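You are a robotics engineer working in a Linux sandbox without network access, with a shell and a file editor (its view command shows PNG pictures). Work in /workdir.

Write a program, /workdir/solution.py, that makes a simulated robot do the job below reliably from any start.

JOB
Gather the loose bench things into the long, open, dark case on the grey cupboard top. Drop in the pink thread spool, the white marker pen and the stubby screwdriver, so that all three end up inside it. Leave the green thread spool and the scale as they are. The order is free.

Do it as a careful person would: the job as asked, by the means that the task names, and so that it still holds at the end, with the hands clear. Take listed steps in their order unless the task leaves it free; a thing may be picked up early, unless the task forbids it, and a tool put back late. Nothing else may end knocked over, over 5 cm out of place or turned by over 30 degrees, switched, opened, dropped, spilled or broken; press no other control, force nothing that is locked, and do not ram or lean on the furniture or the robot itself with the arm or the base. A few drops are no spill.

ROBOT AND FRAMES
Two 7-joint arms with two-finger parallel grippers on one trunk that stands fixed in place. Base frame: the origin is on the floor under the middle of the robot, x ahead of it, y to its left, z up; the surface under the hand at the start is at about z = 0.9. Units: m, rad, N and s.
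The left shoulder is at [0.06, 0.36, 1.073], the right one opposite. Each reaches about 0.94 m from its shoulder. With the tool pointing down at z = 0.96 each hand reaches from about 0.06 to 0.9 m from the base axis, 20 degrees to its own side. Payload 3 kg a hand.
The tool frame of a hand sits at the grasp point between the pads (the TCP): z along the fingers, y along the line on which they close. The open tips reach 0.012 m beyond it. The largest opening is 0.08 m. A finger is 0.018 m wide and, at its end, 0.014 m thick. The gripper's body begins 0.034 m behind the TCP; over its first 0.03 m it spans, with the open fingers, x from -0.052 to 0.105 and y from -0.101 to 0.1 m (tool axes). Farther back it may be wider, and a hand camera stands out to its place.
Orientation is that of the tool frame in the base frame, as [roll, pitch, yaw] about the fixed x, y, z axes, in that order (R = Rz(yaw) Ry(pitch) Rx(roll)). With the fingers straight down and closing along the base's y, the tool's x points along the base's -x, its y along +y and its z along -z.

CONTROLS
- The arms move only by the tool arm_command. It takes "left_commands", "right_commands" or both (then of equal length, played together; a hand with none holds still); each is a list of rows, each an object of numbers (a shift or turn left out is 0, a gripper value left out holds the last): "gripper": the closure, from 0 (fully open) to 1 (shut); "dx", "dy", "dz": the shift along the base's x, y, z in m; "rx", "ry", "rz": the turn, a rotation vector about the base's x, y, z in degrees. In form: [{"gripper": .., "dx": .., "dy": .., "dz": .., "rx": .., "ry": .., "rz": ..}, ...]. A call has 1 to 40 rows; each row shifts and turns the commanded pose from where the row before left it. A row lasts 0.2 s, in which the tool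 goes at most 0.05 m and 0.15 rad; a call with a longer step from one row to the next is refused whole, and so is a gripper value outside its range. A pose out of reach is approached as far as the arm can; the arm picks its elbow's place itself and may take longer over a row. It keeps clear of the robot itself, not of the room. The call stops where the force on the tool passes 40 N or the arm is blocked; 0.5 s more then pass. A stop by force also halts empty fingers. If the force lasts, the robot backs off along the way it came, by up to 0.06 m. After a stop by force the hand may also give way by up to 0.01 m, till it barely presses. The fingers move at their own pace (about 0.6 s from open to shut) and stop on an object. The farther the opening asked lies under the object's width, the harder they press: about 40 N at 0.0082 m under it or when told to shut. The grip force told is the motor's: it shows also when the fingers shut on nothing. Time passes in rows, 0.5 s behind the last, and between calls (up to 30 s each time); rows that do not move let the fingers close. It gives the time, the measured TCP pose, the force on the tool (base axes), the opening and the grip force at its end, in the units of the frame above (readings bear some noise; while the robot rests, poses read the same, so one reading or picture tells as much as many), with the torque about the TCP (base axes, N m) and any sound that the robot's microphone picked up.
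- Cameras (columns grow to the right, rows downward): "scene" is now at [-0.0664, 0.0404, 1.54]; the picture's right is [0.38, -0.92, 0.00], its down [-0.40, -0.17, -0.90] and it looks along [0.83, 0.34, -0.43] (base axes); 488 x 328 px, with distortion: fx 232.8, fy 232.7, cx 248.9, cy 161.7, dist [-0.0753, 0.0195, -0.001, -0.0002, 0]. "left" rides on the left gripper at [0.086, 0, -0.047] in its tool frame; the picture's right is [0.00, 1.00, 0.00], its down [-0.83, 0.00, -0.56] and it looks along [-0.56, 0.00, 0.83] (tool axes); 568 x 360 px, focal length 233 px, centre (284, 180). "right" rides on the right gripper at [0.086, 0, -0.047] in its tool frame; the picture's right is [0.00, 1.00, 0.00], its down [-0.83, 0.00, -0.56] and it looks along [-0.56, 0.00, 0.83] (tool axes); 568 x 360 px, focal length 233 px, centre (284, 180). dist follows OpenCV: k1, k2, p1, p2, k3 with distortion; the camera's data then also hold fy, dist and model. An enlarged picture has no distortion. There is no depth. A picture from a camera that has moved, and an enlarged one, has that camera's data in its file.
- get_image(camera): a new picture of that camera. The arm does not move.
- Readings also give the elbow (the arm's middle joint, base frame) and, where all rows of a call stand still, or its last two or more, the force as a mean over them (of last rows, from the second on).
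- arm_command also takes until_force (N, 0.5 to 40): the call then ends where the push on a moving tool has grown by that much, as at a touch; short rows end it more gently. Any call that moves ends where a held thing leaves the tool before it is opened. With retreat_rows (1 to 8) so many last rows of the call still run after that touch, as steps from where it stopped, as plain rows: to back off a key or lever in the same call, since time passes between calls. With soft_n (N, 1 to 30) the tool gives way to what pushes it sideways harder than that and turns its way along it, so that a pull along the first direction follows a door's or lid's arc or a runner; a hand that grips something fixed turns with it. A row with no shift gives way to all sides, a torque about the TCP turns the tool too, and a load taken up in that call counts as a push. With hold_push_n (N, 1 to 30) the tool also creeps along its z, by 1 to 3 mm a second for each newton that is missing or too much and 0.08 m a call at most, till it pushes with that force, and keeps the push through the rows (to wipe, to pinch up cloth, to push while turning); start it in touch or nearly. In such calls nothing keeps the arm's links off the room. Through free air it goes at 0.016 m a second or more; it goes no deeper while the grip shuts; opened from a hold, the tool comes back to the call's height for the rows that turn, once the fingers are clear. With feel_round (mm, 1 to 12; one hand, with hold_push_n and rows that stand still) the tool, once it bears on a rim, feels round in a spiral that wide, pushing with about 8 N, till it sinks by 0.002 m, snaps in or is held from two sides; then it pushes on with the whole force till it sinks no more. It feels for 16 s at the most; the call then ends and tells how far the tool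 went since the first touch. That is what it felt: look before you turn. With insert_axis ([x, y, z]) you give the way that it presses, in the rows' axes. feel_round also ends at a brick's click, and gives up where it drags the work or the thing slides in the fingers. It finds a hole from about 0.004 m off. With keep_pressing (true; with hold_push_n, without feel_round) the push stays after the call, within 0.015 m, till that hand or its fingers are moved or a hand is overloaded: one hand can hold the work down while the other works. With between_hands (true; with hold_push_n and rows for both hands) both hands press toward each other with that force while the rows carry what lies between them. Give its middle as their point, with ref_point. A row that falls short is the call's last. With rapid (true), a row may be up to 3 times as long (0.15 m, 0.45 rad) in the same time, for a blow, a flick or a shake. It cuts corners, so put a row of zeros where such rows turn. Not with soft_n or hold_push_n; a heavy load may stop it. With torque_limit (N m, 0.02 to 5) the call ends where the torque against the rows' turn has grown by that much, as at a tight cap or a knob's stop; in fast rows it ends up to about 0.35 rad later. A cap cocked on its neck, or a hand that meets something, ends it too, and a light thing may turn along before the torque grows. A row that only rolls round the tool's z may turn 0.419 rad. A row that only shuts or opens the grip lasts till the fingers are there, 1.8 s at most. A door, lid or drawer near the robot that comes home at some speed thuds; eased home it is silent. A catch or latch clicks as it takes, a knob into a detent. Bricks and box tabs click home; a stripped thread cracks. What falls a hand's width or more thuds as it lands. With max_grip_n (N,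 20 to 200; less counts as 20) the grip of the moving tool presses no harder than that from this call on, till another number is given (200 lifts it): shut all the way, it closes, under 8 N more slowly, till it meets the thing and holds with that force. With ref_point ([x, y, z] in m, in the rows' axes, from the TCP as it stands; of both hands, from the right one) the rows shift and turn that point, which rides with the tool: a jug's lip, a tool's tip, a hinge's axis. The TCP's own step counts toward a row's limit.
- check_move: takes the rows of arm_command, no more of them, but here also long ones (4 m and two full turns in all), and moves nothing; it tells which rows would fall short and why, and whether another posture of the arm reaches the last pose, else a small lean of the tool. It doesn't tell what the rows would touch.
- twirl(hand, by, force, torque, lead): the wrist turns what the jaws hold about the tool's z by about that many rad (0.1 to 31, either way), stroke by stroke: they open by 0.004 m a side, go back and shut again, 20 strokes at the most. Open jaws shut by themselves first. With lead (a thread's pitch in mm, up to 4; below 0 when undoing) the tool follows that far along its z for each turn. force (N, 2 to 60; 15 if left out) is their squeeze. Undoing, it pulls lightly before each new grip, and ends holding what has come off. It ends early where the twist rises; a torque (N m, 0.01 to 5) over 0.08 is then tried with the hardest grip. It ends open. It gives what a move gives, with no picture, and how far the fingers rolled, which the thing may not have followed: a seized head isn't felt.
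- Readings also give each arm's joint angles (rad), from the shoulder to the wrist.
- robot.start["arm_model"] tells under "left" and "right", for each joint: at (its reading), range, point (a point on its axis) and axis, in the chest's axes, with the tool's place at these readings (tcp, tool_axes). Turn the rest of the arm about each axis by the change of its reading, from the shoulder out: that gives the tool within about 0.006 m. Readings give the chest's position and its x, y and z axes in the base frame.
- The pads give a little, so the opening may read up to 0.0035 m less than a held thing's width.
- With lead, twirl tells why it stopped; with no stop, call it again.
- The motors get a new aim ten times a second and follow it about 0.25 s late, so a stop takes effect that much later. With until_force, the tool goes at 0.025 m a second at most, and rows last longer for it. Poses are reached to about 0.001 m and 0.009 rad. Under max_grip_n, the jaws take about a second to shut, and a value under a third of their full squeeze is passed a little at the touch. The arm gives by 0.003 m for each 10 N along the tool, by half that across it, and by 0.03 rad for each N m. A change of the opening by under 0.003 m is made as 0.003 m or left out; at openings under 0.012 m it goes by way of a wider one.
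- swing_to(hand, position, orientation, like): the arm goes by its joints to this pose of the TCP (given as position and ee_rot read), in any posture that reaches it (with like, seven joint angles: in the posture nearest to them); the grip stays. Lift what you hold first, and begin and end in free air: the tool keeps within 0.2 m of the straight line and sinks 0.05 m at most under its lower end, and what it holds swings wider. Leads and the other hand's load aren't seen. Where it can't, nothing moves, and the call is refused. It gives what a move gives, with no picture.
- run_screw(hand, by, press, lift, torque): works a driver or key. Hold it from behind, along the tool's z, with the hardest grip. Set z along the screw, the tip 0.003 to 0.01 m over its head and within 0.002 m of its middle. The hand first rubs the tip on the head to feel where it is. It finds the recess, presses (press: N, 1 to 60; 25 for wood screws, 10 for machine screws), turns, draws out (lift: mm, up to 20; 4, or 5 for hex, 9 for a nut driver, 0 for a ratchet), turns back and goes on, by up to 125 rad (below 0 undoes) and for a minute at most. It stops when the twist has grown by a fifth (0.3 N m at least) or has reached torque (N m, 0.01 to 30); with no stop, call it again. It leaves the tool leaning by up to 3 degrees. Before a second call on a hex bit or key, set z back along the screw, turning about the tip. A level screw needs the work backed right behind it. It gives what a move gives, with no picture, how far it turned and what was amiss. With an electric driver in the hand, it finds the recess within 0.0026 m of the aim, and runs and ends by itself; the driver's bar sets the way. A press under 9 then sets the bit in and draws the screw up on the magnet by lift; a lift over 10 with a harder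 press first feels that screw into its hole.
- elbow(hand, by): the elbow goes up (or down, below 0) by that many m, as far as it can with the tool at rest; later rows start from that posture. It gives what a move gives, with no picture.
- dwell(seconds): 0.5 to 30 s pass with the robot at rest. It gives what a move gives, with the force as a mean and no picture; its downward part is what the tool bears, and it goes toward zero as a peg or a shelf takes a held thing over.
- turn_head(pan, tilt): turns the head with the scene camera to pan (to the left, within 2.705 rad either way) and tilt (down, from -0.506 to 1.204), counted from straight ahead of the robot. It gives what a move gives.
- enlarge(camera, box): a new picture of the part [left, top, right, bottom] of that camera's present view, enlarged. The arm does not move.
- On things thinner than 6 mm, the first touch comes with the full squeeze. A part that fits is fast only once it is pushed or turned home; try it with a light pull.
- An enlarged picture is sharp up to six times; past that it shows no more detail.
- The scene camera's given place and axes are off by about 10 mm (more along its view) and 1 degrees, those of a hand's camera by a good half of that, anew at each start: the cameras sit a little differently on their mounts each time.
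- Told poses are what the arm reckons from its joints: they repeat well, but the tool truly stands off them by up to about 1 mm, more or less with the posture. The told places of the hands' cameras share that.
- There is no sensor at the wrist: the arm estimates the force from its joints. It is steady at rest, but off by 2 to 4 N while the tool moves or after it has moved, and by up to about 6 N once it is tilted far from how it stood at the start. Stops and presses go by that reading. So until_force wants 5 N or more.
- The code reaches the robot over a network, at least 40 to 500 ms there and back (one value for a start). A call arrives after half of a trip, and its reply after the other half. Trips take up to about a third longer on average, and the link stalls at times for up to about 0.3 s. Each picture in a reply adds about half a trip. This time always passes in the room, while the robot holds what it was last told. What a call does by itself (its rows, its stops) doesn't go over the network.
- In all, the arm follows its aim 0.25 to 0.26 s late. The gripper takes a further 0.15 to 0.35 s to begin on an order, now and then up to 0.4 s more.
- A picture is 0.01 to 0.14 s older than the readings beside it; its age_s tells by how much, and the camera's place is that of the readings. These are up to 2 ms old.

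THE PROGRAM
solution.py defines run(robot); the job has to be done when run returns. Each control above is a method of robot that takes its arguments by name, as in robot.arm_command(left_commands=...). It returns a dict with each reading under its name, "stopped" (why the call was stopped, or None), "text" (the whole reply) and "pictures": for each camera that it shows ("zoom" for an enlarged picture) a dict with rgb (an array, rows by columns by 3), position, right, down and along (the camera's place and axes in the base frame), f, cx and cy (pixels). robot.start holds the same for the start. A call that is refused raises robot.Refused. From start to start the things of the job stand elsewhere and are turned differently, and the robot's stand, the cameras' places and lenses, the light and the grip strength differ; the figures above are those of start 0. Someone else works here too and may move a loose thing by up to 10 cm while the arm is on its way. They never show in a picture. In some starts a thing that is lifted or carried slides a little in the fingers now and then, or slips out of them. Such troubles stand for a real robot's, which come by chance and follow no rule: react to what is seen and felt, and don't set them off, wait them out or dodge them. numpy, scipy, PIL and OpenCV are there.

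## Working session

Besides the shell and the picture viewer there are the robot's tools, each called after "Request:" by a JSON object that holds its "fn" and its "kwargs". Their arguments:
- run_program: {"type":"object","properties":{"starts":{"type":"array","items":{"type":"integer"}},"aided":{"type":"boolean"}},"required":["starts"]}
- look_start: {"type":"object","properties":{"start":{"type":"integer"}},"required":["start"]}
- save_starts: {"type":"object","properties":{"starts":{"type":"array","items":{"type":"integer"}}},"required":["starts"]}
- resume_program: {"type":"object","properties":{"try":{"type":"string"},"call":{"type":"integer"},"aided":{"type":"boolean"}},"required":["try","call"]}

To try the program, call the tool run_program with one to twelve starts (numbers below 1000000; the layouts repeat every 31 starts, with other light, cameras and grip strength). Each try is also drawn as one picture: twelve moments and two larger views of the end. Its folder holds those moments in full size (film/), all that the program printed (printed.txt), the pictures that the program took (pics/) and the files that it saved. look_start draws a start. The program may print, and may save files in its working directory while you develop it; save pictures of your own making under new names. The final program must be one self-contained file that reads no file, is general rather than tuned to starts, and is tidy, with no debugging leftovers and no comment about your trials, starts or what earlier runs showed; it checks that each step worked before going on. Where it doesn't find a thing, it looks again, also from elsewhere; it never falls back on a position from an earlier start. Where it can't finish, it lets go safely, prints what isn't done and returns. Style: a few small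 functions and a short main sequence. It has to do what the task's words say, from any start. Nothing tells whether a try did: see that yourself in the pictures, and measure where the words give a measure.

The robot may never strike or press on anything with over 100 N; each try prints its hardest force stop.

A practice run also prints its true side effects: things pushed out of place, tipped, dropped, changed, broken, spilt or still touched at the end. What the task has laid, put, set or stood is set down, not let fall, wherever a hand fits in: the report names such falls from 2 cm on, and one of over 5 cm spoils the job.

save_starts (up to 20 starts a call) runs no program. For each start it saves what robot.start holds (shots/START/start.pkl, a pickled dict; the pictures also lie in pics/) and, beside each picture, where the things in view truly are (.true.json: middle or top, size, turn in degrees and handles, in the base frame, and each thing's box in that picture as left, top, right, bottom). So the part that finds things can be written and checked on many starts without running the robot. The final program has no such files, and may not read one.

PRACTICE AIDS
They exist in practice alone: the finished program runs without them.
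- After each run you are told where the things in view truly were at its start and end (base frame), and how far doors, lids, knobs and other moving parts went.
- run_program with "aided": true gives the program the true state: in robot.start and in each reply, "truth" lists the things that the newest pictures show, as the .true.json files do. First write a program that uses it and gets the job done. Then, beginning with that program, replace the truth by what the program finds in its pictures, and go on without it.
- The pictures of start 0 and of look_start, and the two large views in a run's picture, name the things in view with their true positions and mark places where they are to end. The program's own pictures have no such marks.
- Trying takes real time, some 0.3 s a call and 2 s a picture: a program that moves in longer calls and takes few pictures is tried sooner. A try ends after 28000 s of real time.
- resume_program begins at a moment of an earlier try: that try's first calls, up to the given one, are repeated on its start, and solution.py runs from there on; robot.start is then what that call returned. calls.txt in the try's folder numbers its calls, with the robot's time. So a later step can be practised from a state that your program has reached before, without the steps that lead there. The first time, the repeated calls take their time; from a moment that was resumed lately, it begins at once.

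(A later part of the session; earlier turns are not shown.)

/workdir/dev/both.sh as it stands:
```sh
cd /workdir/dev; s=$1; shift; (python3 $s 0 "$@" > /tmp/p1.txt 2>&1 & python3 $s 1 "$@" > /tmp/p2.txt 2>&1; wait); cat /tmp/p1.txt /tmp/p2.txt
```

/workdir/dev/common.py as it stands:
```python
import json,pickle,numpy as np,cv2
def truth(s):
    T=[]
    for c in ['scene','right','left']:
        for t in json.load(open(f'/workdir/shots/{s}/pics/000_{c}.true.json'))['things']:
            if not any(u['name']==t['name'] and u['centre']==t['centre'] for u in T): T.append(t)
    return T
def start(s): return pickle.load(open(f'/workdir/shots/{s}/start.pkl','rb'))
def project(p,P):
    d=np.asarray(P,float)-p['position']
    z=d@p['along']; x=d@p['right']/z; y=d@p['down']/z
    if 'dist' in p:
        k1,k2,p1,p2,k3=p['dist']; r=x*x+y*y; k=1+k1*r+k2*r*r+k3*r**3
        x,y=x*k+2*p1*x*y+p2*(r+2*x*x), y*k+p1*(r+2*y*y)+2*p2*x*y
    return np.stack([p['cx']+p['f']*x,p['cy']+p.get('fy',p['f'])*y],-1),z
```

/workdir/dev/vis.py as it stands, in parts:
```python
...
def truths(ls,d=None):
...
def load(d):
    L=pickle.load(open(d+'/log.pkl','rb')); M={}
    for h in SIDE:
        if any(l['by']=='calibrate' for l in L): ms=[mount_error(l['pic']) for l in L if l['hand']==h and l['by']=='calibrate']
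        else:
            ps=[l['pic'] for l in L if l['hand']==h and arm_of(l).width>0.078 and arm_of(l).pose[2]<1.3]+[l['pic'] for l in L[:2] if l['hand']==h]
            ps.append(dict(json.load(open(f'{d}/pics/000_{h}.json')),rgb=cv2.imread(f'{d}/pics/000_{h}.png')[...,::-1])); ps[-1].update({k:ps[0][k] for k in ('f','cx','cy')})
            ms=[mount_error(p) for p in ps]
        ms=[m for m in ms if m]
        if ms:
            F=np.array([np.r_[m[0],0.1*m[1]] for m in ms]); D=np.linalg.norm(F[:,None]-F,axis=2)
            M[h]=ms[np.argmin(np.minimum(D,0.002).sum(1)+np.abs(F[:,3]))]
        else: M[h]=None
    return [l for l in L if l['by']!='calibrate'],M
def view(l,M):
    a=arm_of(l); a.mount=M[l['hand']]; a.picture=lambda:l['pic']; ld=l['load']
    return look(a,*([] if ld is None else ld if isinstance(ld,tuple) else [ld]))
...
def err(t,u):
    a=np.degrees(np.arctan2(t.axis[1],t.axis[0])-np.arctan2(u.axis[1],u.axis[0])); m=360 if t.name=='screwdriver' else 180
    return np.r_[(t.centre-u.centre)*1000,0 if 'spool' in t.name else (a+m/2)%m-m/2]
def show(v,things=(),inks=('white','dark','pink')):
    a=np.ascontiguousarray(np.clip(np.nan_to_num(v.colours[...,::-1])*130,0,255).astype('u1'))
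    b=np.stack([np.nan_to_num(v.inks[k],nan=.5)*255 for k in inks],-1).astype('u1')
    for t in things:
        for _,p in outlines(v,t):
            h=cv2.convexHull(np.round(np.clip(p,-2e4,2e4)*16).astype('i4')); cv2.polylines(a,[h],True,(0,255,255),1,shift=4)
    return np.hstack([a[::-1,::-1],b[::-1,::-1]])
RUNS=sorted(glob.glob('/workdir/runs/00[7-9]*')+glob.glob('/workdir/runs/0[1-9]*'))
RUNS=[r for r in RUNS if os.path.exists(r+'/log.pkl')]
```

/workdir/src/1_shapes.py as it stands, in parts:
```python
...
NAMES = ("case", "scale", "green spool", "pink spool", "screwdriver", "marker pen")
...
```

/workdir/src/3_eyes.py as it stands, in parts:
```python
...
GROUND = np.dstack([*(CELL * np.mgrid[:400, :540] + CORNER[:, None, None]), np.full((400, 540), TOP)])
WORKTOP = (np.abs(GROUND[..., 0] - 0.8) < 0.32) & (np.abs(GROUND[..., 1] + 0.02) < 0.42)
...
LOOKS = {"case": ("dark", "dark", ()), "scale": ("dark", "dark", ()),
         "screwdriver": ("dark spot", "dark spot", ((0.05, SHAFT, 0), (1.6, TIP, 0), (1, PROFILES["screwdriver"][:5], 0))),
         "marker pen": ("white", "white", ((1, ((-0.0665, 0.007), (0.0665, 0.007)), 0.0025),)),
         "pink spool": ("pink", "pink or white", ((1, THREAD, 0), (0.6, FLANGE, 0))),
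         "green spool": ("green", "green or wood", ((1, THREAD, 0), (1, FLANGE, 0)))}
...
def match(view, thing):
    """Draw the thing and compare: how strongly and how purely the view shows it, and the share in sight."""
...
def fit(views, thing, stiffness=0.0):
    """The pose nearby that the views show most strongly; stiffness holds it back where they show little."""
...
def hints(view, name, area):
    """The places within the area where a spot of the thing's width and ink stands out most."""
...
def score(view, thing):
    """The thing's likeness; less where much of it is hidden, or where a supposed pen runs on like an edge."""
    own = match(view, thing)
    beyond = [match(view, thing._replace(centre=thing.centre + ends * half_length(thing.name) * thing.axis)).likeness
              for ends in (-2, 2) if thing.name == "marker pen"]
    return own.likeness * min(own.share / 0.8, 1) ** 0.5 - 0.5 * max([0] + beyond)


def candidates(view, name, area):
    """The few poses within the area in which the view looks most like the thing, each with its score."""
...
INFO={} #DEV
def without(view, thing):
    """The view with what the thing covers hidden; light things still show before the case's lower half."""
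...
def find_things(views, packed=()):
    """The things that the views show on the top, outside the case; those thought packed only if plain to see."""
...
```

Request:
{"fn": "run_program", "kwargs": {"starts": [50,51,52,53,54,55,56,57,59,60,61], "aided": true}}

```text
start 50: the program ran to its end; ended at 316 s after 120 calls; force stops 0; side effects: none; picture: runs/010_start50/film.png
truly, at the start (base frame, m): thread spool middle [0.556, -0.01, 0.921], turned -19.0 degrees; black case of eyelet boxes middle [0.919, 0.089, 0.943], turned 90.0 degrees; marker pen middle [0.784, 0.046, 0.909], turned 85.0 degrees; stubby screwdriver middle [0.641, 0.059, 0.916], turned 22.0 degrees; kitchen scale tare button middle [0.584, -0.335, 0.919], slid to -0.0 (shut 0.0, open 0.002); kitchen scale middle [0.67, -0.28, 0.909], turned -90.0 degrees
truly, at the end (base frame, m): thread spool middle [0.916, 0.16, 0.918], turned 52.0 degrees; black case of eyelet boxes middle [0.919, 0.089, 0.943], turned 90.0 degrees; marker pen middle [0.913, 0.125, 0.927], turned 94.0 degrees; stubby screwdriver middle [0.888, 0.057, 0.92], turned -94.0 degrees
truly, parts that move: kitchen scale tare button slides from 0 (shut) to 2 (open) mm: -0 at the start, -0 to -0 on the way, -0 at the end; packing cupboard door turns from 0 (shut) to 108 (open) degrees: 0 at the start, 0 to 0 on the way, 0 at the end
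Looking again: the left arm fell short: stopped in row 8 (left hand): the held thing left the tool; the commanded pose is now the measured one.
All three things are in the case.

start 51: the program ran to its end; ended at 782 s after 266 calls; force stops 0; side effects: none; picture: runs/010_start51/film.png
truly, at the start (base frame, m): thread spool middle [0.557, -0.06, 0.921], turned 133.0 degrees; black case of eyelet boxes middle [0.938, 0.19, 0.943], turned 97.0 degrees; marker pen middle [0.695, 0.226, 0.909], turned 3.0 degrees; stubby screwdriver middle [0.597, 0.333, 0.916], turned -163.0 degrees; kitchen scale tare button middle [0.634, -0.285, 0.919], slid to -0.0 (shut 0.0, open 0.002); kitchen scale middle [0.72, -0.23, 0.909], turned -90.0 degrees
truly, at the end (base frame, m): thread spool middle [0.924, 0.204, 0.925], turned -85.0 degrees; black case of eyelet boxes middle [0.939, 0.19, 0.943], turned 97.0 degrees; marker pen middle [0.961, 0.217, 0.934], turned -69.0 degrees; stubby screwdriver middle [0.977, 0.143, 0.92], turned -73.0 degrees
truly, parts that move: kitchen scale tare button slides from 0 (shut) to 2 (open) mm: -0 at the start, -0 to -0 on the way, -0 at the end; packing cupboard door turns from 0 (shut) to 108 (open) degrees: 0 at the start, 0 to 0 on the way, 0 at the end
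Looking again: the marker pen was not taken.
Looking again: the marker pen was not taken.
Looking again: the marker pen was not taken.
Looking again: the left arm fell short: stopped in row 13 (left hand): the held thing left the tool; the commanded pose is now the measured one.
Looking again: the left arm fell short: stopped in row 4 (left hand): the held thing left the tool; the commanded pose is now the measured one.
Looking again: the screwdriver was not taken.
Not done: not seen in the case: screwdriver.

start 52: the program ran to its end; ended at 250 s after 94 calls; force stops 0; side effects: none; picture: runs/010_start52/film.png
truly, at the start (base frame, m): thread spool middle [0.834, -0.165, 0.921], turned 160.0 degrees; black case of eyelet boxes middle [0.891, 0.056, 0.943], turned -168.0 degrees; marker pen middle [0.798, 0.225, 0.909], turned 12.0 degrees; stubby screwdriver middle [0.636, -0.026, 0.916], turned -123.0 degrees; kitchen scale tare button middle [0.584, -0.335, 0.919], slid to -0.0 (shut 0.0, open 0.002); kitchen scale middle [0.67, -0.28, 0.909], turned -90.0 degrees
truly, at the end (base frame, m): thread spool middle [0.825, 0.031, 0.918], turned 25.0 degrees; black case of eyelet boxes middle [0.891, 0.055, 0.943], turned -167.0 degrees; marker pen middle [0.859, 0.155, 0.91], turned 1.0 degrees; stubby screwdriver middle [0.886, 0.042, 0.916], turned 28.0 degrees
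truly, parts that move: kitchen scale tare button slides from 0 (shut) to 2 (open) mm: -0 at the start, -0 to -0 on the way, -0 at the end; packing cupboard door turns from 0 (shut) to 108 (open) degrees: 0 at the start, 0 to 0 on the way, 0 at the end
Looking again: the marker pen was not taken.
Not done: not seen in the case: marker pen.

start 53: the program ran to its end; ended at 189 s after 85 calls; force stops 0; side effects: none; picture: runs/010_start53/film.png
truly, at the start (base frame, m): thread spool middle [0.569, 0.175, 0.921], turned -118.0 degrees; black case of eyelet boxes middle [0.942, 0.086, 0.943], turned 90.0 degrees; marker pen middle [0.613, 0.052, 0.909], turned 104.0 degrees; stubby screwdriver middle [0.663, 0.222, 0.916], turned -121.0 degrees; kitchen scale middle [0.67, -0.28, 0.909], turned -90.0 degrees; kitchen scale tare button middle [0.584, -0.335, 0.919], slid to -0.0 (shut 0.0, open 0.002); thread spool middle [0.86, -0.154, 0.921], turned 0.0 degrees
truly, at the end (base frame, m): thread spool middle [0.915, 0.219, 0.925], turned 76.0 degrees; black case of eyelet boxes middle [0.943, 0.086, 0.943], turned 90.0 degrees; marker pen middle [0.953, 0.142, 0.914], turned 65.0 degrees; stubby screwdriver middle [0.952, 0.034, 0.92], turned -127.0 degrees
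truly, parts that move: kitchen scale tare button slides from 0 (shut) to 2 (open) mm: -0 at the start, -0 to -0 on the way, -0 at the end; packing cupboard door turns from 0 (shut) to 108 (open) degrees: 0 at the start, 0 to 0 on the way, 0 at the end
All three things are in the case.

start 54: the program ran to its end; ended at 226 s after 100 calls; force stops 0; side effects: none; picture: runs/010_start54/film.png
truly, at the start (base frame, m): thread spool middle [0.812, -0.059, 0.921], turned -160.0 degrees; black case of eyelet boxes middle [0.901, 0.136, 0.943], turned 170.0 degrees; marker pen middle [0.616, -0.123, 0.909], turned 173.0 degrees; stubby screwdriver middle [0.667, 0.22, 0.916], turned -97.0 degrees; kitchen scale tare button middle [0.584, -0.335, 0.919], slid to -0.0 (shut 0.0, open 0.002); kitchen scale middle [0.67, -0.28, 0.909], turned -90.0 degrees
truly, at the end (base frame, m): thread spool middle [0.773, 0.16, 0.918], turned -9.0 degrees; black case of eyelet boxes middle [0.901, 0.136, 0.943], turned 170.0 degrees; marker pen middle [0.851, 0.15, 0.913], turned -159.0 degrees; stubby screwdriver middle [0.973, 0.116, 0.92], turned -18.0 degrees
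truly, parts that move: kitchen scale tare button slides from 0 (shut) to 2 (open) mm: -0 at the start, -0 to -0 on the way, -0 at the end; packing cupboard door turns from 0 (shut) to 108 (open) degrees: 0 at the start, 0 to 0 on the way, 0 at the end
Looking again: the pink spool was not taken.
All three things are in the case.

start 55: the program ran to its end; ended at 219 s after 99 calls; force stops 0; side effects: none; picture: runs/010_start55/film.png
truly, at the start (base frame, m): thread spool middle [0.736, 0.036, 0.921], turned 74.0 degrees; black case of eyelet boxes middle [0.928, 0.159, 0.943], turned 79.0 degrees; marker pen middle [0.67, 0.189, 0.909], turned -30.0 degrees; stubby screwdriver middle [0.534, 0.197, 0.916], turned 98.0 degrees; kitchen scale middle [0.67, -0.28, 0.909], turned -90.0 degrees; kitchen scale tare button middle [0.584, -0.335, 0.919], slid to -0.0 (shut 0.0, open 0.002); thread spool middle [0.86, -0.047, 0.921], turned 0.0 degrees
truly, at the end (base frame, m): thread spool middle [0.91, 0.079, 0.918], turned -168.0 degrees; black case of eyelet boxes middle [0.928, 0.159, 0.943], turned 79.0 degrees; marker pen middle [0.924, 0.172, 0.913], turned -72.0 degrees; stubby screwdriver middle [0.968, 0.245, 0.914], turned 93.0 degrees
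truly, parts that move: kitchen scale tare button slides from 0 (shut) to 2 (open) mm: -0 at the start, -0 to -0 on the way, -0 at the end
Looking again: the marker pen was not taken.
All three things are in the case.

start 56: the program ran to its end; ended at 280 s after 122 calls; force stops 0; side effects: none; picture: runs/010_start56/film.png
truly, at the start (base frame, m): thread spool middle [0.554, -0.128, 0.921], turned -148.0 degrees; black case of eyelet boxes middle [0.877, -0.043, 0.943], turned -147.0 degrees; marker pen middle [0.619, -0.074, 0.909], turned 69.0 degrees; stubby screwdriver middle [0.598, 0.155, 0.916], turned -44.0 degrees; kitchen scale tare button middle [0.584, -0.335, 0.919], slid to -0.0 (shut 0.0, open 0.002); kitchen scale middle [0.67, -0.28, 0.909], turned -90.0 degrees
truly, at the end (base frame, m): thread spool middle [0.847, -0.102, 0.918], turned -55.0 degrees; black case of eyelet boxes middle [0.877, -0.043, 0.943], turned -147.0 degrees; marker pen middle [0.836, -0.077, 0.912], turned 14.0 degrees; stubby screwdriver middle [0.914, -0.023, 0.92], turned 24.0 degrees
truly, parts that move: kitchen scale tare button slides from 0 (shut) to 2 (open) mm: -0 at the start, -0 to -0 on the way, -0 at the end; packing cupboard door turns from 0 (shut) to 108 (open) degrees: 0 at the start, 0 to 0 on the way, 0 at the end
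Looking again: the right arm fell short: stopped in row 5 (right hand): the held thing left the tool; the commanded pose is now the measured one.
Looking again: the left arm fell short: stopped in row 4 (left hand): the held thing left the tool; the commanded pose is now the measured one.
All three things are in the case.

start 57: the program ran to its end; ended at 210 s after 107 calls; force stops 0; side effects: none; picture: runs/010_start57/film.png
truly, at the start (base frame, m): thread spool middle [0.695, 0.053, 0.921], turned 104.0 degrees; black case of eyelet boxes middle [0.903, 0.151, 0.943], turned 156.0 degrees; marker pen middle [0.562, 0.017, 0.909], turned -45.0 degrees; stubby screwdriver middle [0.653, 0.239, 0.916], turned -134.0 degrees; kitchen scale middle [0.67, -0.28, 0.909], turned -90.0 degrees; kitchen scale tare button middle [0.584, -0.335, 0.919], slid to -0.0 (shut 0.0, open 0.002)
truly, at the end (base frame, m): thread spool middle [1.006, 0.091, 0.918], turned -21.0 degrees; black case of eyelet boxes middle [0.903, 0.151, 0.943], turned 157.0 degrees; marker pen middle [0.819, 0.148, 0.912], turned -24.0 degrees; stubby screwdriver middle [0.884, 0.195, 0.918], turned -7.0 degrees
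truly, parts that move: kitchen scale tare button slides from 0 (shut) to 2 (open) mm: -0 at the start, -0 to -0 on the way, -0 at the end; packing cupboard door turns from 0 (shut) to 108 (open) degrees: 0 at the start, 0 to 0 on the way, 0 at the end
All three things are in the case.

start 59: the program ran to its end; ended at 435 s after 152 calls; force stops 0; side effects: none; picture: runs/010_start59/film.png
truly, at the start (base frame, m): thread spool middle [0.865, -0.218, 0.921], turned -98.0 degrees; black case of eyelet boxes middle [0.803, 0.095, 0.943], turned 170.0 degrees; marker pen middle [0.625, -0.046, 0.909], turned 158.0 degrees; stubby screwdriver middle [0.623, 0.254, 0.916], turned 158.0 degrees; kitchen scale tare button middle [0.584, -0.285, 0.919], slid to -0.0 (shut 0.0, open 0.002); kitchen scale middle [0.67, -0.23, 0.909], turned -90.0 degrees
truly, at the end (base frame, m): thread spool middle [0.704, 0.131, 0.918], turned -178.0 degrees; black case of eyelet boxes middle [0.803, 0.095, 0.943], turned 170.0 degrees; marker pen middle [0.86, 0.088, 0.933], turned -178.0 degrees; stubby screwdriver middle [0.786, 0.099, 0.92], turned 163.0 degrees
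truly, parts that move: kitchen scale tare button slides from 0 (shut) to 2 (open) mm: -0 at the start, -0 to -0 on the way, -0 at the end; packing cupboard door turns from 0 (shut) to 108 (open) degrees: 0 at the start, 0 to 0 on the way, 0 at the end
Looking again: the left arm fell short: stopped in row 6 (left hand): the held thing left the tool; the commanded pose is now the measured one.
Looking again: the left arm fell short: stopped in row 4 (left hand): the held thing left the tool; the commanded pose is now the measured one.
Looking again: the marker pen was not taken.
Not done: not seen in the case: screwdriver.

start 60: the program ran to its end; ended at 869 s after 279 calls; force stops 0; side effects: none; picture: runs/010_start60/film.png
truly, at the start (base frame, m): thread spool middle [0.779, -0.054, 0.921], turned -171.0 degrees; black case of eyelet boxes middle [0.812, 0.172, 0.943], turned 74.0 degrees; marker pen middle [0.673, 0.198, 0.909], turned 96.0 degrees; stubby screwdriver middle [0.531, 0.258, 0.916], turned -154.0 degrees; kitchen scale tare button middle [0.584, -0.335, 0.919], slid to -0.0 (shut 0.0, open 0.002); kitchen scale middle [0.67, -0.28, 0.909], turned -90.0 degrees
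truly, at the end (base frame, m): thread spool middle [0.832, 0.284, 0.918], turned 175.0 degrees; black case of eyelet boxes middle [0.812, 0.172, 0.943], turned 74.0 degrees; marker pen middle [0.789, 0.102, 0.913], turned -99.0 degrees; stubby screwdriver middle [0.847, 0.163, 0.918], turned 62.0 degrees
truly, parts that move: kitchen scale tare button slides from 0 (shut) to 2 (open) mm: -0 at the start, -0 to -0 on the way, -0 at the end
Looking again: the screwdriver was not taken.
Looking again: the pink spool was not taken.
Looking again: the pink spool was not taken.
Looking again: the pink spool was not taken.
Looking again: the left arm fell short: stopped in row 4 (left hand): the held thing left the tool; the commanded pose is now the measured one.
Looking again: the pink spool was not taken.
Looking again: the pink spool was not taken.
Looking again: the pink spool was not taken.
All three things are in the case.

start 61: the program ran to its end; ended at 181 s after 82 calls; force stops 0; side effects: none; picture: runs/010_start61/film.png
truly, at the start (base frame, m): thread spool middle [0.662, -0.076, 0.921], turned -98.0 degrees; black case of eyelet boxes middle [0.924, 0.208, 0.943], turned 57.0 degrees; marker pen middle [0.683, 0.08, 0.909], turned 75.0 degrees; stubby screwdriver middle [0.592, 0.319, 0.916], turned -134.0 degrees; kitchen scale tare button middle [0.584, -0.285, 0.919], slid to -0.0 (shut 0.0, open 0.002); kitchen scale middle [0.67, -0.23, 0.909], turned -90.0 degrees
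truly, at the end (base frame, m): thread spool middle [0.874, 0.145, 0.918], turned 165.0 degrees; black case of eyelet boxes middle [0.924, 0.208, 0.943], turned 57.0 degrees; marker pen middle [0.92, 0.155, 0.912], turned 49.0 degrees; stubby screwdriver middle [0.929, 0.26, 0.92], turned 61.0 degrees
truly, parts that move: kitchen scale tare button slides from 0 (shut) to 2 (open) mm: -0 at the start, -0 to -0 on the way, -0 at the end; packing cupboard door turns from 0 (shut) to 108 (open) degrees: 0 at the start, 0 to 0 on the way, 0 at the end
All three things are in the case.
```

```bash
cd /workdir/dev; python3 story.py start52 start51 start59 > /tmp/a.txt & python3 story.py start60 start54 start55 start56 start50 > /tmp/b.txt; wait; cat /tmp/a.txt /tmp/b.txt | cut -c1-170 | grep -v "pick_up  [a-z ]* True\|drop_in  True"
```

```text
/workdir/runs/010_start52 [array([-4.6,  1.1, 12.5, -0.2]), array([ 5.1, -2.4, -3.1, -0.1])]
   3 l approach  marker pen True [0.8] tilt 0
   4 l pick_up  MOVED marker pen [ 61. -70.   1.] marker pen False 0.03 3.97 0.002 err [-61.5  69.9  -1.   10. ]
   8 l approach  screwdriver True [0.84] tilt 0
   12 l survey  MOVED case [ 0. -1.  0.]
   15 r approach  pink spool True [0.86] tilt 8
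/workdir/runs/010_start51 [array([ 0.1, -3.1, -3.8,  1.5]), array([-3.3,  1.7, -0.6,  0.3])]
   3 l approach  marker pen True [0.78, 0.22] tilt 0
   4 l pick_up  MOVED marker pen [ 58. -49.   0.] marker pen False 0.29 1.93 0.004 err [-58.1  53.3   0.    0.5]
   8 l approach  marker pen True [0.81] tilt 0
   10 l pick_up  marker pen False 0.56 1.19 0.003 err [ 0.9  4.2  0.  -0.6]
   18 l approach  marker pen True [0.75] tilt 0
   20 l pick_up  marker pen False 0.33 1.24 0.002 err [-1.7 -1.2  0.  -0.8]
   28 l approach  pink spool True [0.79] tilt 0
   31 l survey  MOVED pink spool [ 72. 137.  -7.]
   38 l approach  pink spool True [0.86] tilt 20
   41 l survey  MOVED pink spool [3. 6. 0.]
   48 l approach  pink spool True [0.86] tilt 20
   55 l approach  screwdriver True [0.65, 0.56] tilt 0
   57 l pick_up  screwdriver False 0.64 0.58 0.012 err [ -3.7  19.2   1.5 -32.7]
   61 l approach  screwdriver True [0.77, 0.57] tilt 0
   68 l approach  marker pen True [0.8, 0.23] tilt 0
   69 l approach  marker pen True [0.8] tilt 0
   76 r push_free  screwdriver True [0.57, 0.29] tilt 10
/workdir/runs/010_start59 [array([ 4.2,  0.7, -6.1, -0.6]), array([ 8. , -3.4,  1.4, -1.4])]
   3 l approach  marker pen True [0.67] tilt 0
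   6 l survey  MOVED marker pen [21. 15.  0.]
   9 l approach  screwdriver True [0.81] tilt 6
   12 l survey  MOVED screwdriver [ 1. -1.  0.]
   19 r approach  pink spool True [0.74] tilt 16
   26 l approach  screwdriver True [0.81] tilt 12
   33 l approach  marker pen True [0.65, 0.32] tilt 6
   34 l pick_up  MOVED marker pen [ 78. -44.   0.] marker pen False 0.39 1.64 0.012 err [-81.4  42.5   0.   -0.6]
   38 l approach  marker pen True [0.71] tilt 6
/workdir/runs/010_start60 [array([-0.4, -2. ,  7.4, -0.2]), array([  1.6,   1.4, -14.7,   0.1])]
   3 l approach  screwdriver True [0.74, 0.64] tilt 0
   4 l approach  screwdriver True [0.79, 0.61] tilt 0
   5 l approach  screwdriver True [0.74, 0.62] tilt 0
   9 l approach  screwdriver True [0.8, 0.61] tilt 0
   16 r approach  pink spool True [0.85] tilt 8
   17 r pick_up  MOVED pink spool [-54.  59.   0.] pink spool False 0.01 1.00 0.000 err [ 52.  -60.6   0.5   0. ]
   21 l approach  marker pen True [0.73, 0.42] tilt 12
   28 l approach  pink spool False [] tilt 40
   32 l approach  pink spool True [0.57] tilt 32
   34 l pick_up  pink spool False -0.15 1.00 0.003 err [-0.2 -0.2  0.5  0. ]
   42 l approach  pink spool True [0.81] tilt 24
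   45 l survey  MOVED pink spool [-20.  13.   0.]
   52 l approach  pink spool False [] tilt 40
   60 l approach  pink spool False [] tilt 48
   68 l approach  pink spool False [] tilt 48
   76 l approach  pink spool True [0.82] tilt 24
/workdir/runs/010_start54 [array([-5.1, -2.8, -6.1,  0. ]), array([-2. , -1.4,  2.1,  0.3])]
   3 l approach  pink spool True [0.73] tilt 24
   4 l pick_up  MOVED pink spool [ 56. -58.   0.] pink spool False -0.04 1.00 0.001 err [-56.2  56.7   0.5   0. ]
   8 l approach  marker pen True [0.65] tilt 0
   15 l approach  screwdriver True [0.79] tilt 36
   22 r approach  pink spool True [0.74] tilt 24
/workdir/runs/010_start55 [array([-0.4,  2.6, -9.4, -0.1]), array([-6.7,  2.4, -3.2, -0.6])]
   3 l approach  marker pen True [0.74] tilt 0
   4 l pick_up  MOVED marker pen [ -8. -50.   0.] marker pen False 0.19 1.35 0.009 err [ 6.7 51.5  0.   3.1]
   5 l survey  MOVED marker pen [ -5. -20.   0.]
   8 l approach  marker pen True [0.73, 0.18] tilt 0
   15 l approach  pink spool True [0.82] tilt 0
   22 l approach  screwdriver True [0.81] tilt 0
/workdir/runs/010_start56 [array([-1.1,  5.7, -0.3, -0.6]), array([-1.2,  1.7,  7.8, -0.2])]
   3 r approach  pink spool True [0.73] tilt 0
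   10 r approach  marker pen True [0.77, 0.42] tilt 0
   13 l survey  MOVED marker pen [-6. -9.  0.]
   16 r approach  marker pen True [0.69, 0.42] tilt 6
   23 l approach  screwdriver True [0.83] tilt 0
   26 l survey  MOVED screwdriver [ 4. 11.  0.]
   29 l approach  screwdriver True [0.82] tilt 0
/workdir/runs/010_start50 [array([-0.4, -3.8, -2.7,  0.5]), array([ -1.5,   1.4, -11.1,   0.3])]
   3 l approach  pink spool True [0.85] tilt 0
   6 l drop_in  False 0.49 0.00 0.008 tilt 35 err [-1.8 -3.   0.  -0.9]
   11 l approach  screwdriver True [0.82] tilt 0
   18 l push_free  marker pen True [0.85, 0.42] tilt 20
   19 l survey  MOVED marker pen [-75.   2.  -1.]
   22 l approach  marker pen True [0.78, 0.25] tilt 0
   25 l survey  MOVED marker pen [21. 10.  1.]
   28 l approach  marker pen True [0.71, 0.21] tilt 0
```

```bash
cd /workdir/dev; cat > views.py <<'E'
from vis import *
d=sorted(glob.glob('/workdir/runs/*'+sys.argv[1]))[-1]; L,M=load(d); idx=[int(a) for a in sys.argv[3:]]; n=[k for k in NAMES if sys.argv[2] in k][0]
vs=[view(L[i],M) for i in idx]; T=truths([L[i] for i in idx],d); S=find_things(vs); print([(round(float(s),2),(t.centre*100).round().tolist()) for s,t in INFO[n][:4]], T.get(n))
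V=[]
for i,v in zip(idx,vs):
    for m in NAMES:
        if m==n: break
        if m in S: v=without(v,fit([v],S[m],2e3))
    if n in T: u=fit([v],T[n]); print(i,L[i]['hand'],L[i]['by'],'at truth %.2f %.2f %.2f'%match(v,u),'score %.2f'%score(v,u),err(u,T[n]),[round(float(np.linalg.norm(h-T[n].centre[:2])),2) for h in hints(v,n,WORKTOP)])
    V.append(show(v,[T[n]] if n in T and 0 else [],(LOOKS[n][1],)*3))
while len(V)%2: V.append(V[0]*0)
im=np.vstack([np.hstack(V[i:i+2]) for i in range(0,len(V),2)]); cv2.imwrite('a.png',cv2.resize(im,None,fx=.8,fy=.8,interpolation=cv2.INTER_AREA))
E
python3 views.py start52 pen 19 20 21 22 23 24 25 2>&1 | tail -12
```

```text
[(0.48, [85.0, 15.0, 91.0]), (0.37, [80.0, 15.0, 91.0]), (0.26, [111.0, -23.0, 91.0]), (0.25, [54.0, 40.0, 91.0])] Thing(name='marker pen', centre=array([0.9, 0.2, 0.9]), axis=array([1., 0., 0.]))
19 left survey at truth 10.84 0.77 1.00 score 0.73 [-5.7 -1.8  0.   1.8] [0.05, 0.05, 0.32, 0.4, 0.01, 0.59, 0.19, 0.24]
20 right survey at truth 1.56 0.58 0.03 score 0.11 [-9.8 -5.   0.   2.8] [0.59, 0.24, 0.16, 0.37, 0.4, 0.22, 0.36, 0.53]
21 left survey at truth 7.32 0.68 1.00 score 0.67 [-1.2 -1.6  0.   2.2] [0.5, 0.32, 0.4, 0.05, 0.02, 0.25, 0.3, 0.28]
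22 left survey at truth 5.27 0.84 0.11 score 0.27 [-4.8  0.5  0.   3.5] [0.06, 0.37, 0.4, 0.32, 0.38, 0.48, 0.38, 0.19]
23 right survey at truth 0.00 0.00 0.00 score 0.00 [0. 0. 0. 0.] [0.59, 0.37, 0.49, 0.45, 0.16, 0.33, 0.55, 0.39]
24 left survey at truth 8.45 0.75 1.00 score 0.71 [-1.2 -0.7  0.   1.9] [0.24, 0.35, 0.28, 0.29, 0.33, 0.28, 0.04, 0.24]
25 right survey at truth 0.00 0.00 0.00 score 0.00 [0. 0. 0. 0.] [0.47, 0.37, 0.39, 0.58, 0.27, 0.61, 0.23, 0.2]
```

View /workdir/dev/a.png

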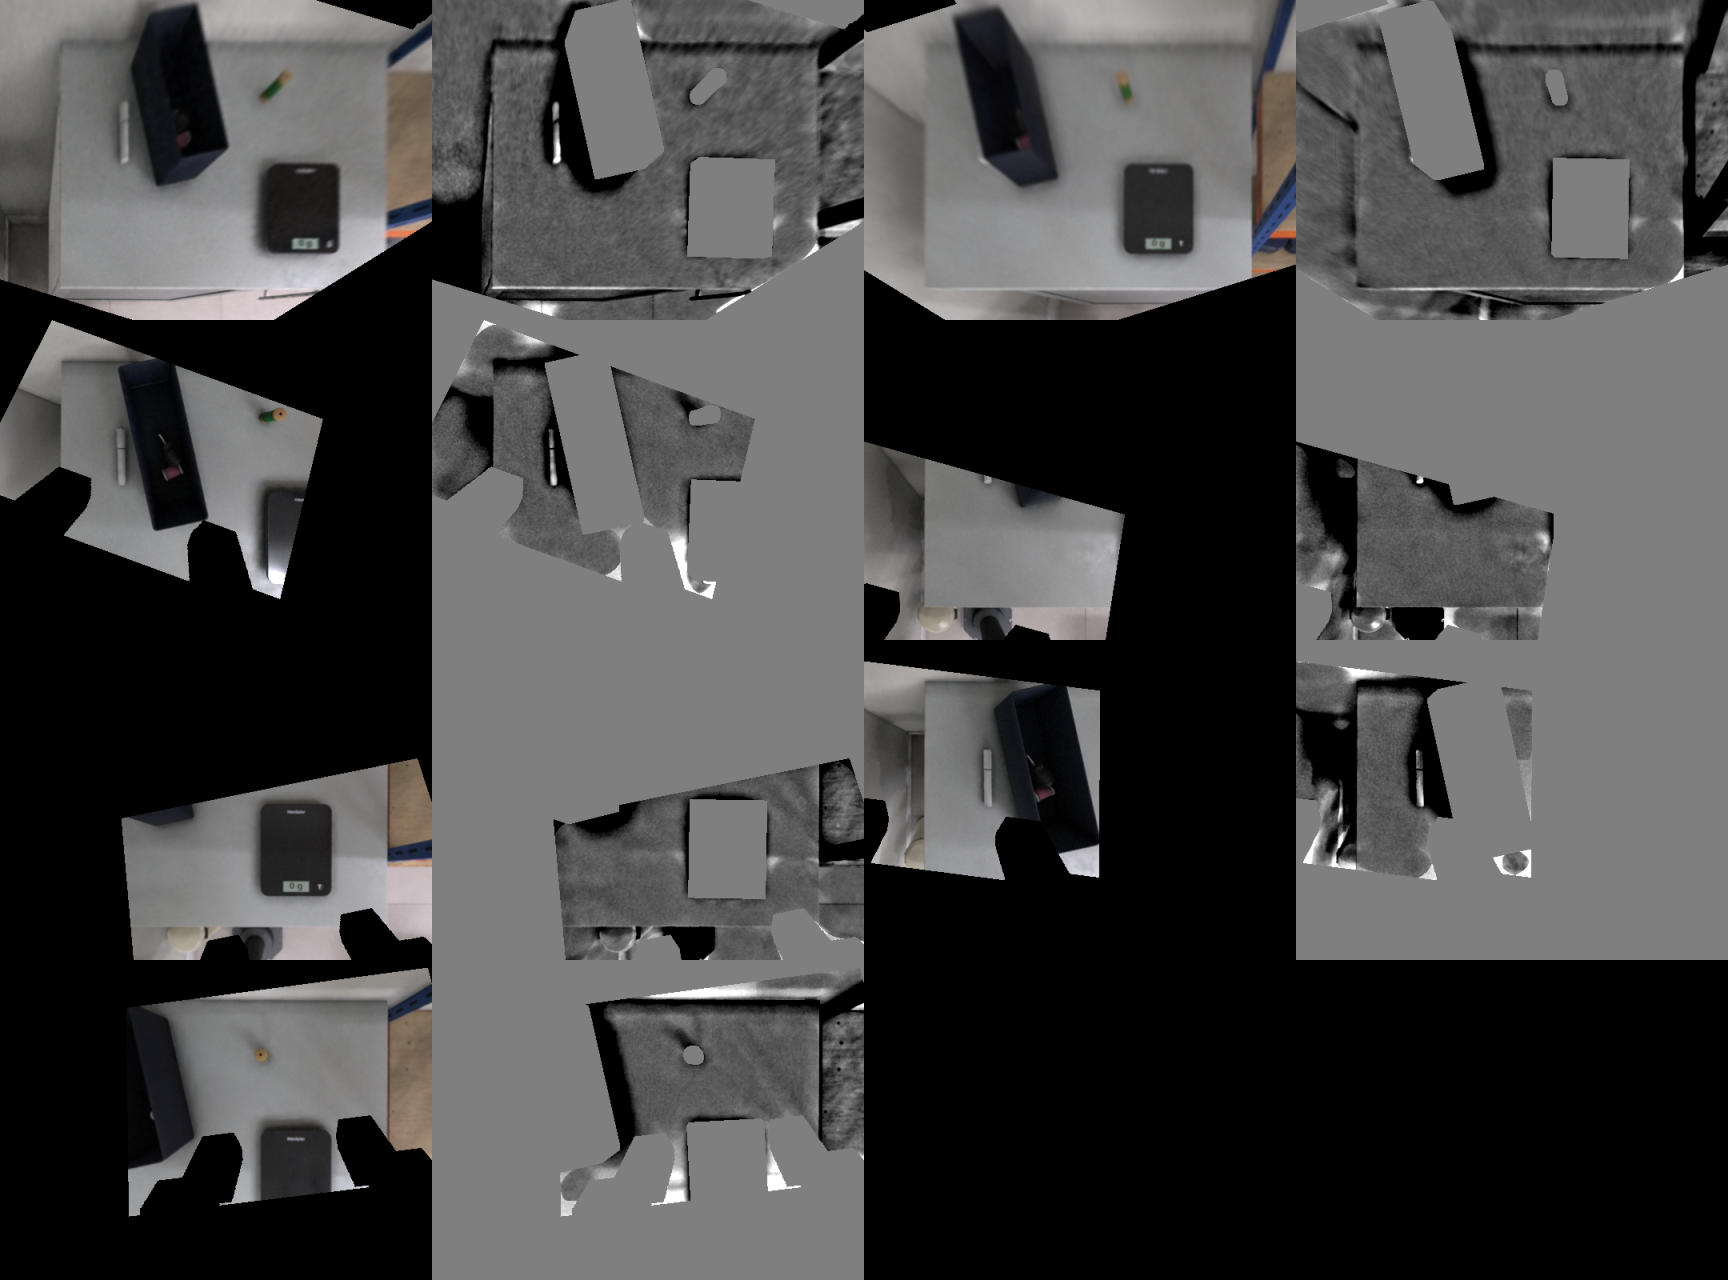

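```bash
cd /workdir/dev; cat > dbg.py <<'E'
from vis import *
np.set_printoptions(precision=3)
d=sorted(glob.glob('/workdir/runs/*start52'))[-1]; L,M=load(d); n='marker pen'; idx=[19,21,24]; vs=[view(L[i],M) for i in idx]; T=truths([L[i] for i in idx],d); S=find_things(vs); t=T[n]
for v in vs:
    for m in NAMES[:-1]:
        if m in S: v=without(v,fit([v],S[m],2e3))
    print([(round(float(s),2),err(c,t).round().tolist()) for s,c in candidates(v,n,WORKTOP)])
    print(np.array([match(v,t._replace(centre=t.centre+s*t.axis)).strength for s in np.arange(-.05,.051,.01)]))
E
python3 dbg.py; cd ..; python3 - <<'E'
import sys; sys.path.insert(0,'dev')
from vis import *
def sheet(items):
    V=[]
    for key,i in items:
        d=sorted(glob.glob('/workdir/runs/*'+key))[-1]; L=[l for l in pickle.load(open(d+'/log.pkl','rb')) if l['by']!='calibrate']
        v=cv2.resize((255*(L[i]['pic']['rgb'][...,::-1]/255)**0.7).astype('u1'),None,fx=.75,fy=.75,interpolation=cv2.INTER_AREA); cv2.putText(v,key+' '+str(i),(3,15),0,.5,(0,255,255)); V.append(v)
    while len(V)%4: V.append(V[0]*0)
    cv2.imwrite('dev/a.png',np.vstack([np.hstack(V[i:i+4]) for i in range(0,len(V),4)]))
sheet([('start51',i) for i in (10,20,55,57,61,74,76,79)]+[('start60',i) for i in (3,27,28,32,34,52,60,76)]+[('start59',i) for i in (44,)])
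E
```

```text
[(0.73, [-5.0, -2.0, -1.0, 1.0]), (0.56, [-55.0, -5.0, -1.0, 3.0]), (0.2, [263.0, -174.0, -1.0, 58.0])]
[ 7.523  7.546  8.036  8.732 10.077  9.591  8.025  7.043  5.894  4.973  3.986]
[(0.41, [-286.0, -151.0, -1.0, -44.0]), (0.4, [-321.0, -381.0, -1.0, -29.0]), (0.27, [-183.0, -161.0, -1.0, 18.0])]
[4.951 5.222 5.645 5.867 6.171 6.535 5.509 4.329 3.632 3.029 2.167]
[(0.41, [-239.0, -22.0, -1.0, -46.0]), (0.46, [-218.0, -200.0, -1.0, 21.0]), (0.31, [-227.0, -267.0, -1.0, -48.0])]
[5.981 6.196 6.498 6.75  7.335 7.968 7.169 6.044 5.051 4.027 3.087]
```

View /workdir/dev/a.png

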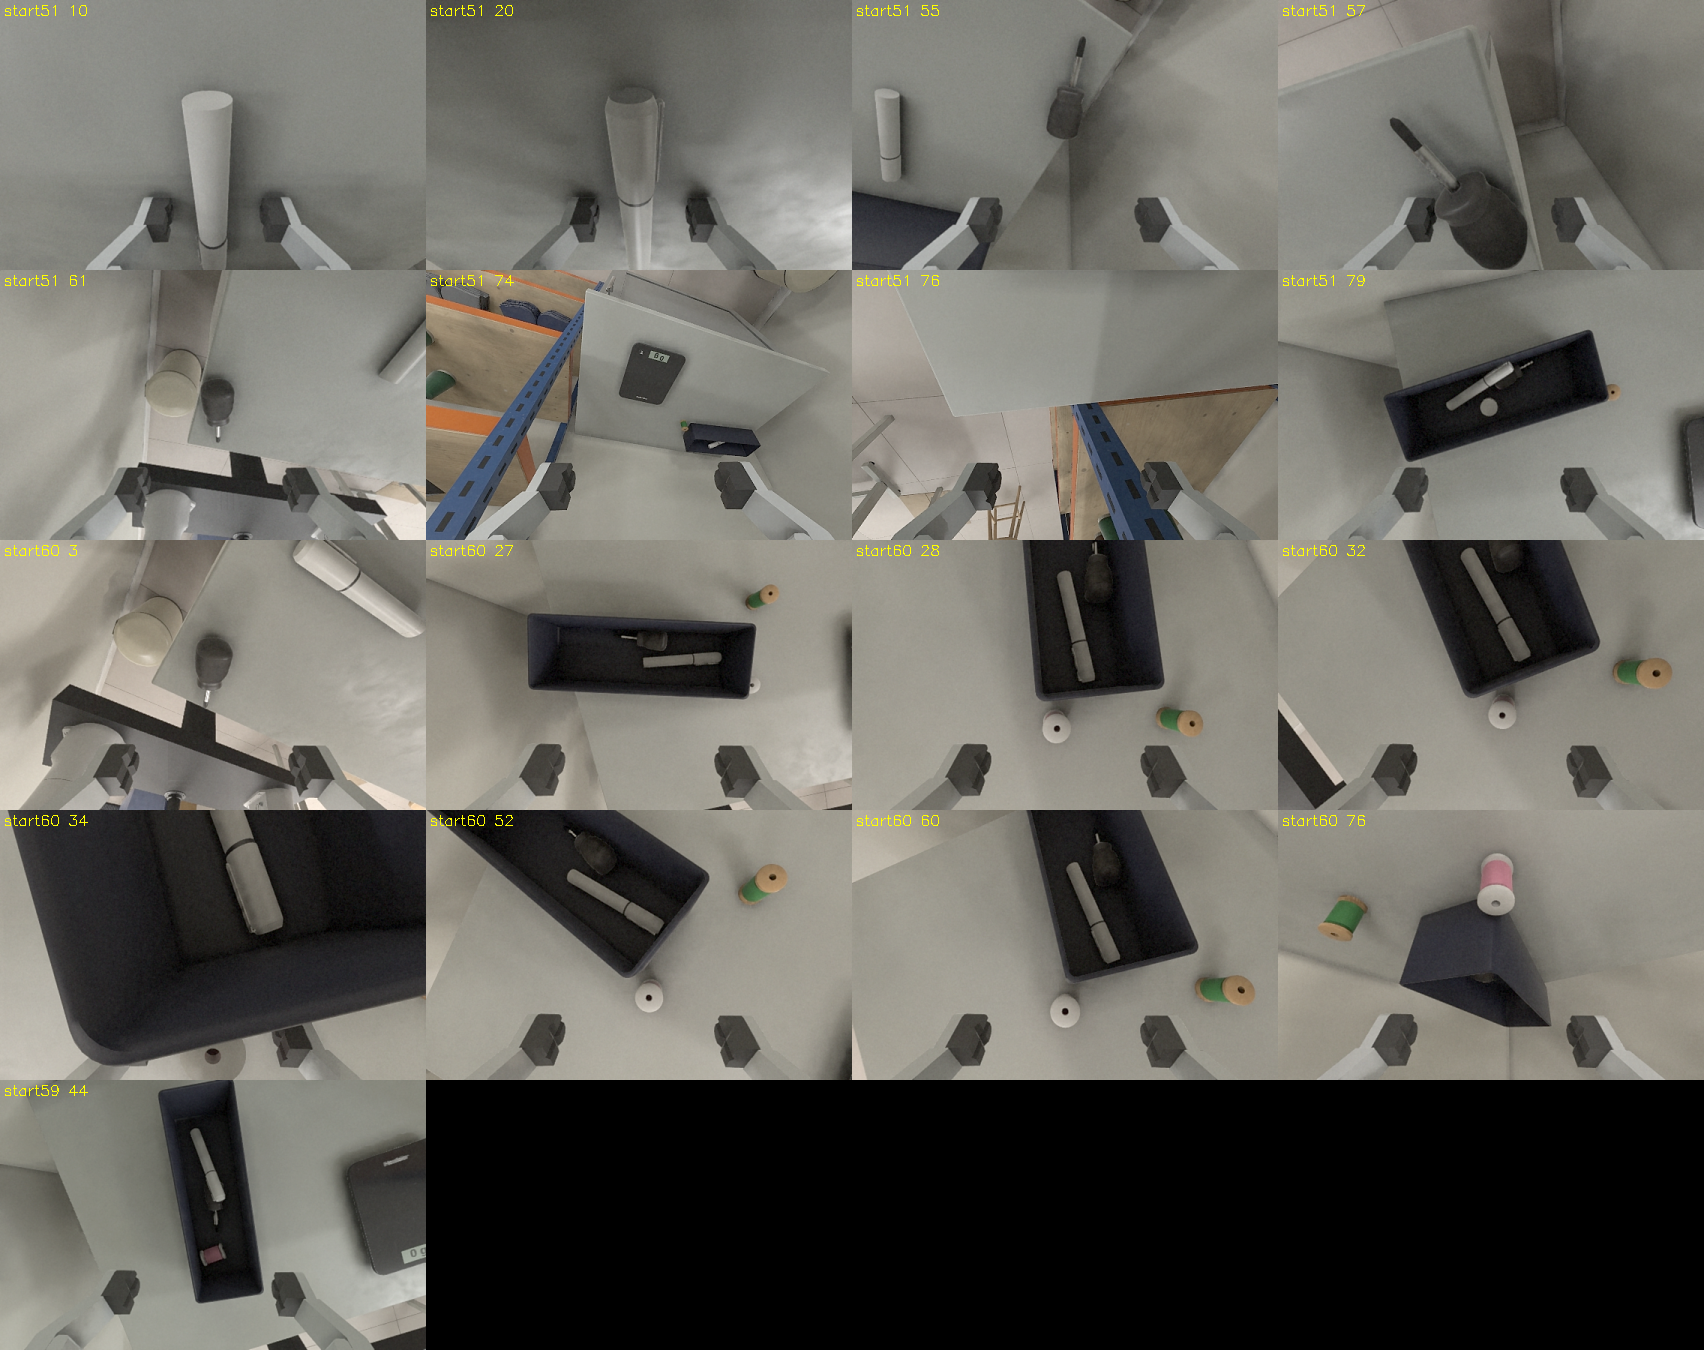

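```bash
cd /workdir/dev; cat > t_top.py <<'E'
from vis import *
V=[]
for d in RUNS[int(sys.argv[1])::2]:
    L,M=load(d); vs=[view(l,M) for l in L[:2]]; G=[]
    for v in vs:
        c=np.log(cv2.GaussianBlur(v.colours,(0,0),1.0)+0.1)
        G.append([np.nan_to_num(np.minimum(np.abs(np.gradient(c,axis=a)).max(2),0.03)) for a in (0,1)])
    gx,gy=[np.sqrt(cv2.blur(G[0][a],(3,3))*cv2.blur(G[1][a],(3,3))) for a in (0,1)]
    px=gx[:,130:420].mean(1); py=gy[60:340].mean(0)
    xs=GROUND[:,0,0]; ys=GROUND[0,:,1]
    def pk(p,s,a,b): k=(s>a)&(s<b); return s[k][p[k].argmax()]
    e=pk(px,xs,.42,.6),pk(px,xs,1.02,1.19),pk(py,ys,-.6,-.35),pk(py,ys,.15,.45)
    print(d[-11:],'%.3f %.3f %.3f %.3f'%e,' size %.3f %.3f'%(e[1]-e[0],e[3]-e[2]))
    V.append(cv2.resize((np.dstack([gx,gy,gy])*8000).astype('u1')[::-1,::-1],None,fx=.7,fy=.7,interpolation=cv2.INTER_AREA))
while len(V)%4: V.append(V[0]*0)
cv2.imwrite(f's{sys.argv[1]}.png',np.vstack([np.hstack(V[i:i+4]) for i in range(0,len(V),4)]))
E
sh both.sh t_top.py
```

```text
/workdir/dev/t_top.py:8: RuntimeWarning: invalid value encountered in sqrt
  gx,gy=[np.sqrt(cv2.blur(G[0][a],(3,3))*cv2.blur(G[1][a],(3,3))) for a in (0,1)]
/workdir/dev/t_top.py:14: RuntimeWarning: invalid value encountered in cast
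  V.append(cv2.resize((np.dstack([gx,gy,gy])*8000).astype('u1')[::-1,::-1],None,fx=.7,fy=.7,interpolation=cv2.INTER_AREA))
007_start17 0.474 1.092 -0.510 0.308  size 0.618 0.818
/007_start4 0.524 1.164 -0.566 0.424  size 0.640 0.990
008_start31 0.524 1.022 -0.506 0.360  size 0.498 0.866
008_start33 0.526 1.070 -0.546 0.200  size 0.544 0.746
008_start36 0.478 1.106 -0.506 0.314  size 0.628 0.820
008_start39 0.478 1.094 -0.534 0.306  size 0.616 0.840
008_start41 0.474 1.054 -0.510 0.208  size 0.580 0.718
008_start43 0.472 1.132 -0.360 0.276  size 0.660 0.636
009_start45 0.472 1.082 -0.358 0.312  size 0.610 0.670
009_start47 0.478 1.110 -0.456 0.362  size 0.632 0.818
010_start50 0.472 1.062 -0.512 0.188  size 0.590 0.700
010_start52 0.474 1.188 -0.510 0.306  size 0.714 0.816
010_start54 0.478 1.116 -0.510 0.308  size 0.638 0.818
010_start56 0.480 1.022 -0.530 0.314  size 0.542 0.844
010_start59 0.478 1.048 -0.556 0.150  size 0.570 0.706
010_start61 0.478 1.076 -0.456 0.234  size 0.598 0.690
/workdir/dev/t_top.py:8: RuntimeWarning: invalid value encountered in sqrt
  gx,gy=[np.sqrt(cv2.blur(G[0][a],(3,3))*cv2.blur(G[1][a],(3,3))) for a in (0,1)]
/workdir/dev/t_top.py:14: RuntimeWarning: invalid value encountered in cast
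  V.append(cv2.resize((np.dstack([gx,gy,gy])*8000).astype('u1')[::-1,::-1],None,fx=.7,fy=.7,interpolation=cv2.INTER_AREA))
007_start27 0.478 1.106 -0.564 0.304  size 0.628 0.868
/007_start7 0.474 1.176 -0.530 0.302  size 0.702 0.832
008_start32 0.480 1.126 -0.474 0.444  size 0.646 0.918
008_start34 0.474 1.146 -0.474 0.356  size 0.672 0.830
008_start37 0.476 1.050 -0.460 0.172  size 0.574 0.632
008_start40 0.524 1.158 -0.522 0.306  size 0.634 0.828
008_start42 0.476 1.168 -0.510 0.424  size 0.692 0.934
008_start44 0.482 1.064 -0.520 0.186  size 0.582 0.706
009_start46 0.474 1.070 -0.476 0.312  size 0.596 0.788
009_start49 0.472 1.114 -0.576 0.334  size 0.642 0.910
010_start51 0.530 1.136 -0.462 0.350  size 0.606 0.812
010_start53 0.470 1.080 -0.506 0.310  size 0.610 0.816
010_start55 0.474 1.022 -0.484 0.278  size 0.548 0.762
010_start57 0.474 1.108 -0.506 0.306  size 0.634 0.812
010_start60 0.474 1.072 -0.504 0.200  size 0.598 0.704
```

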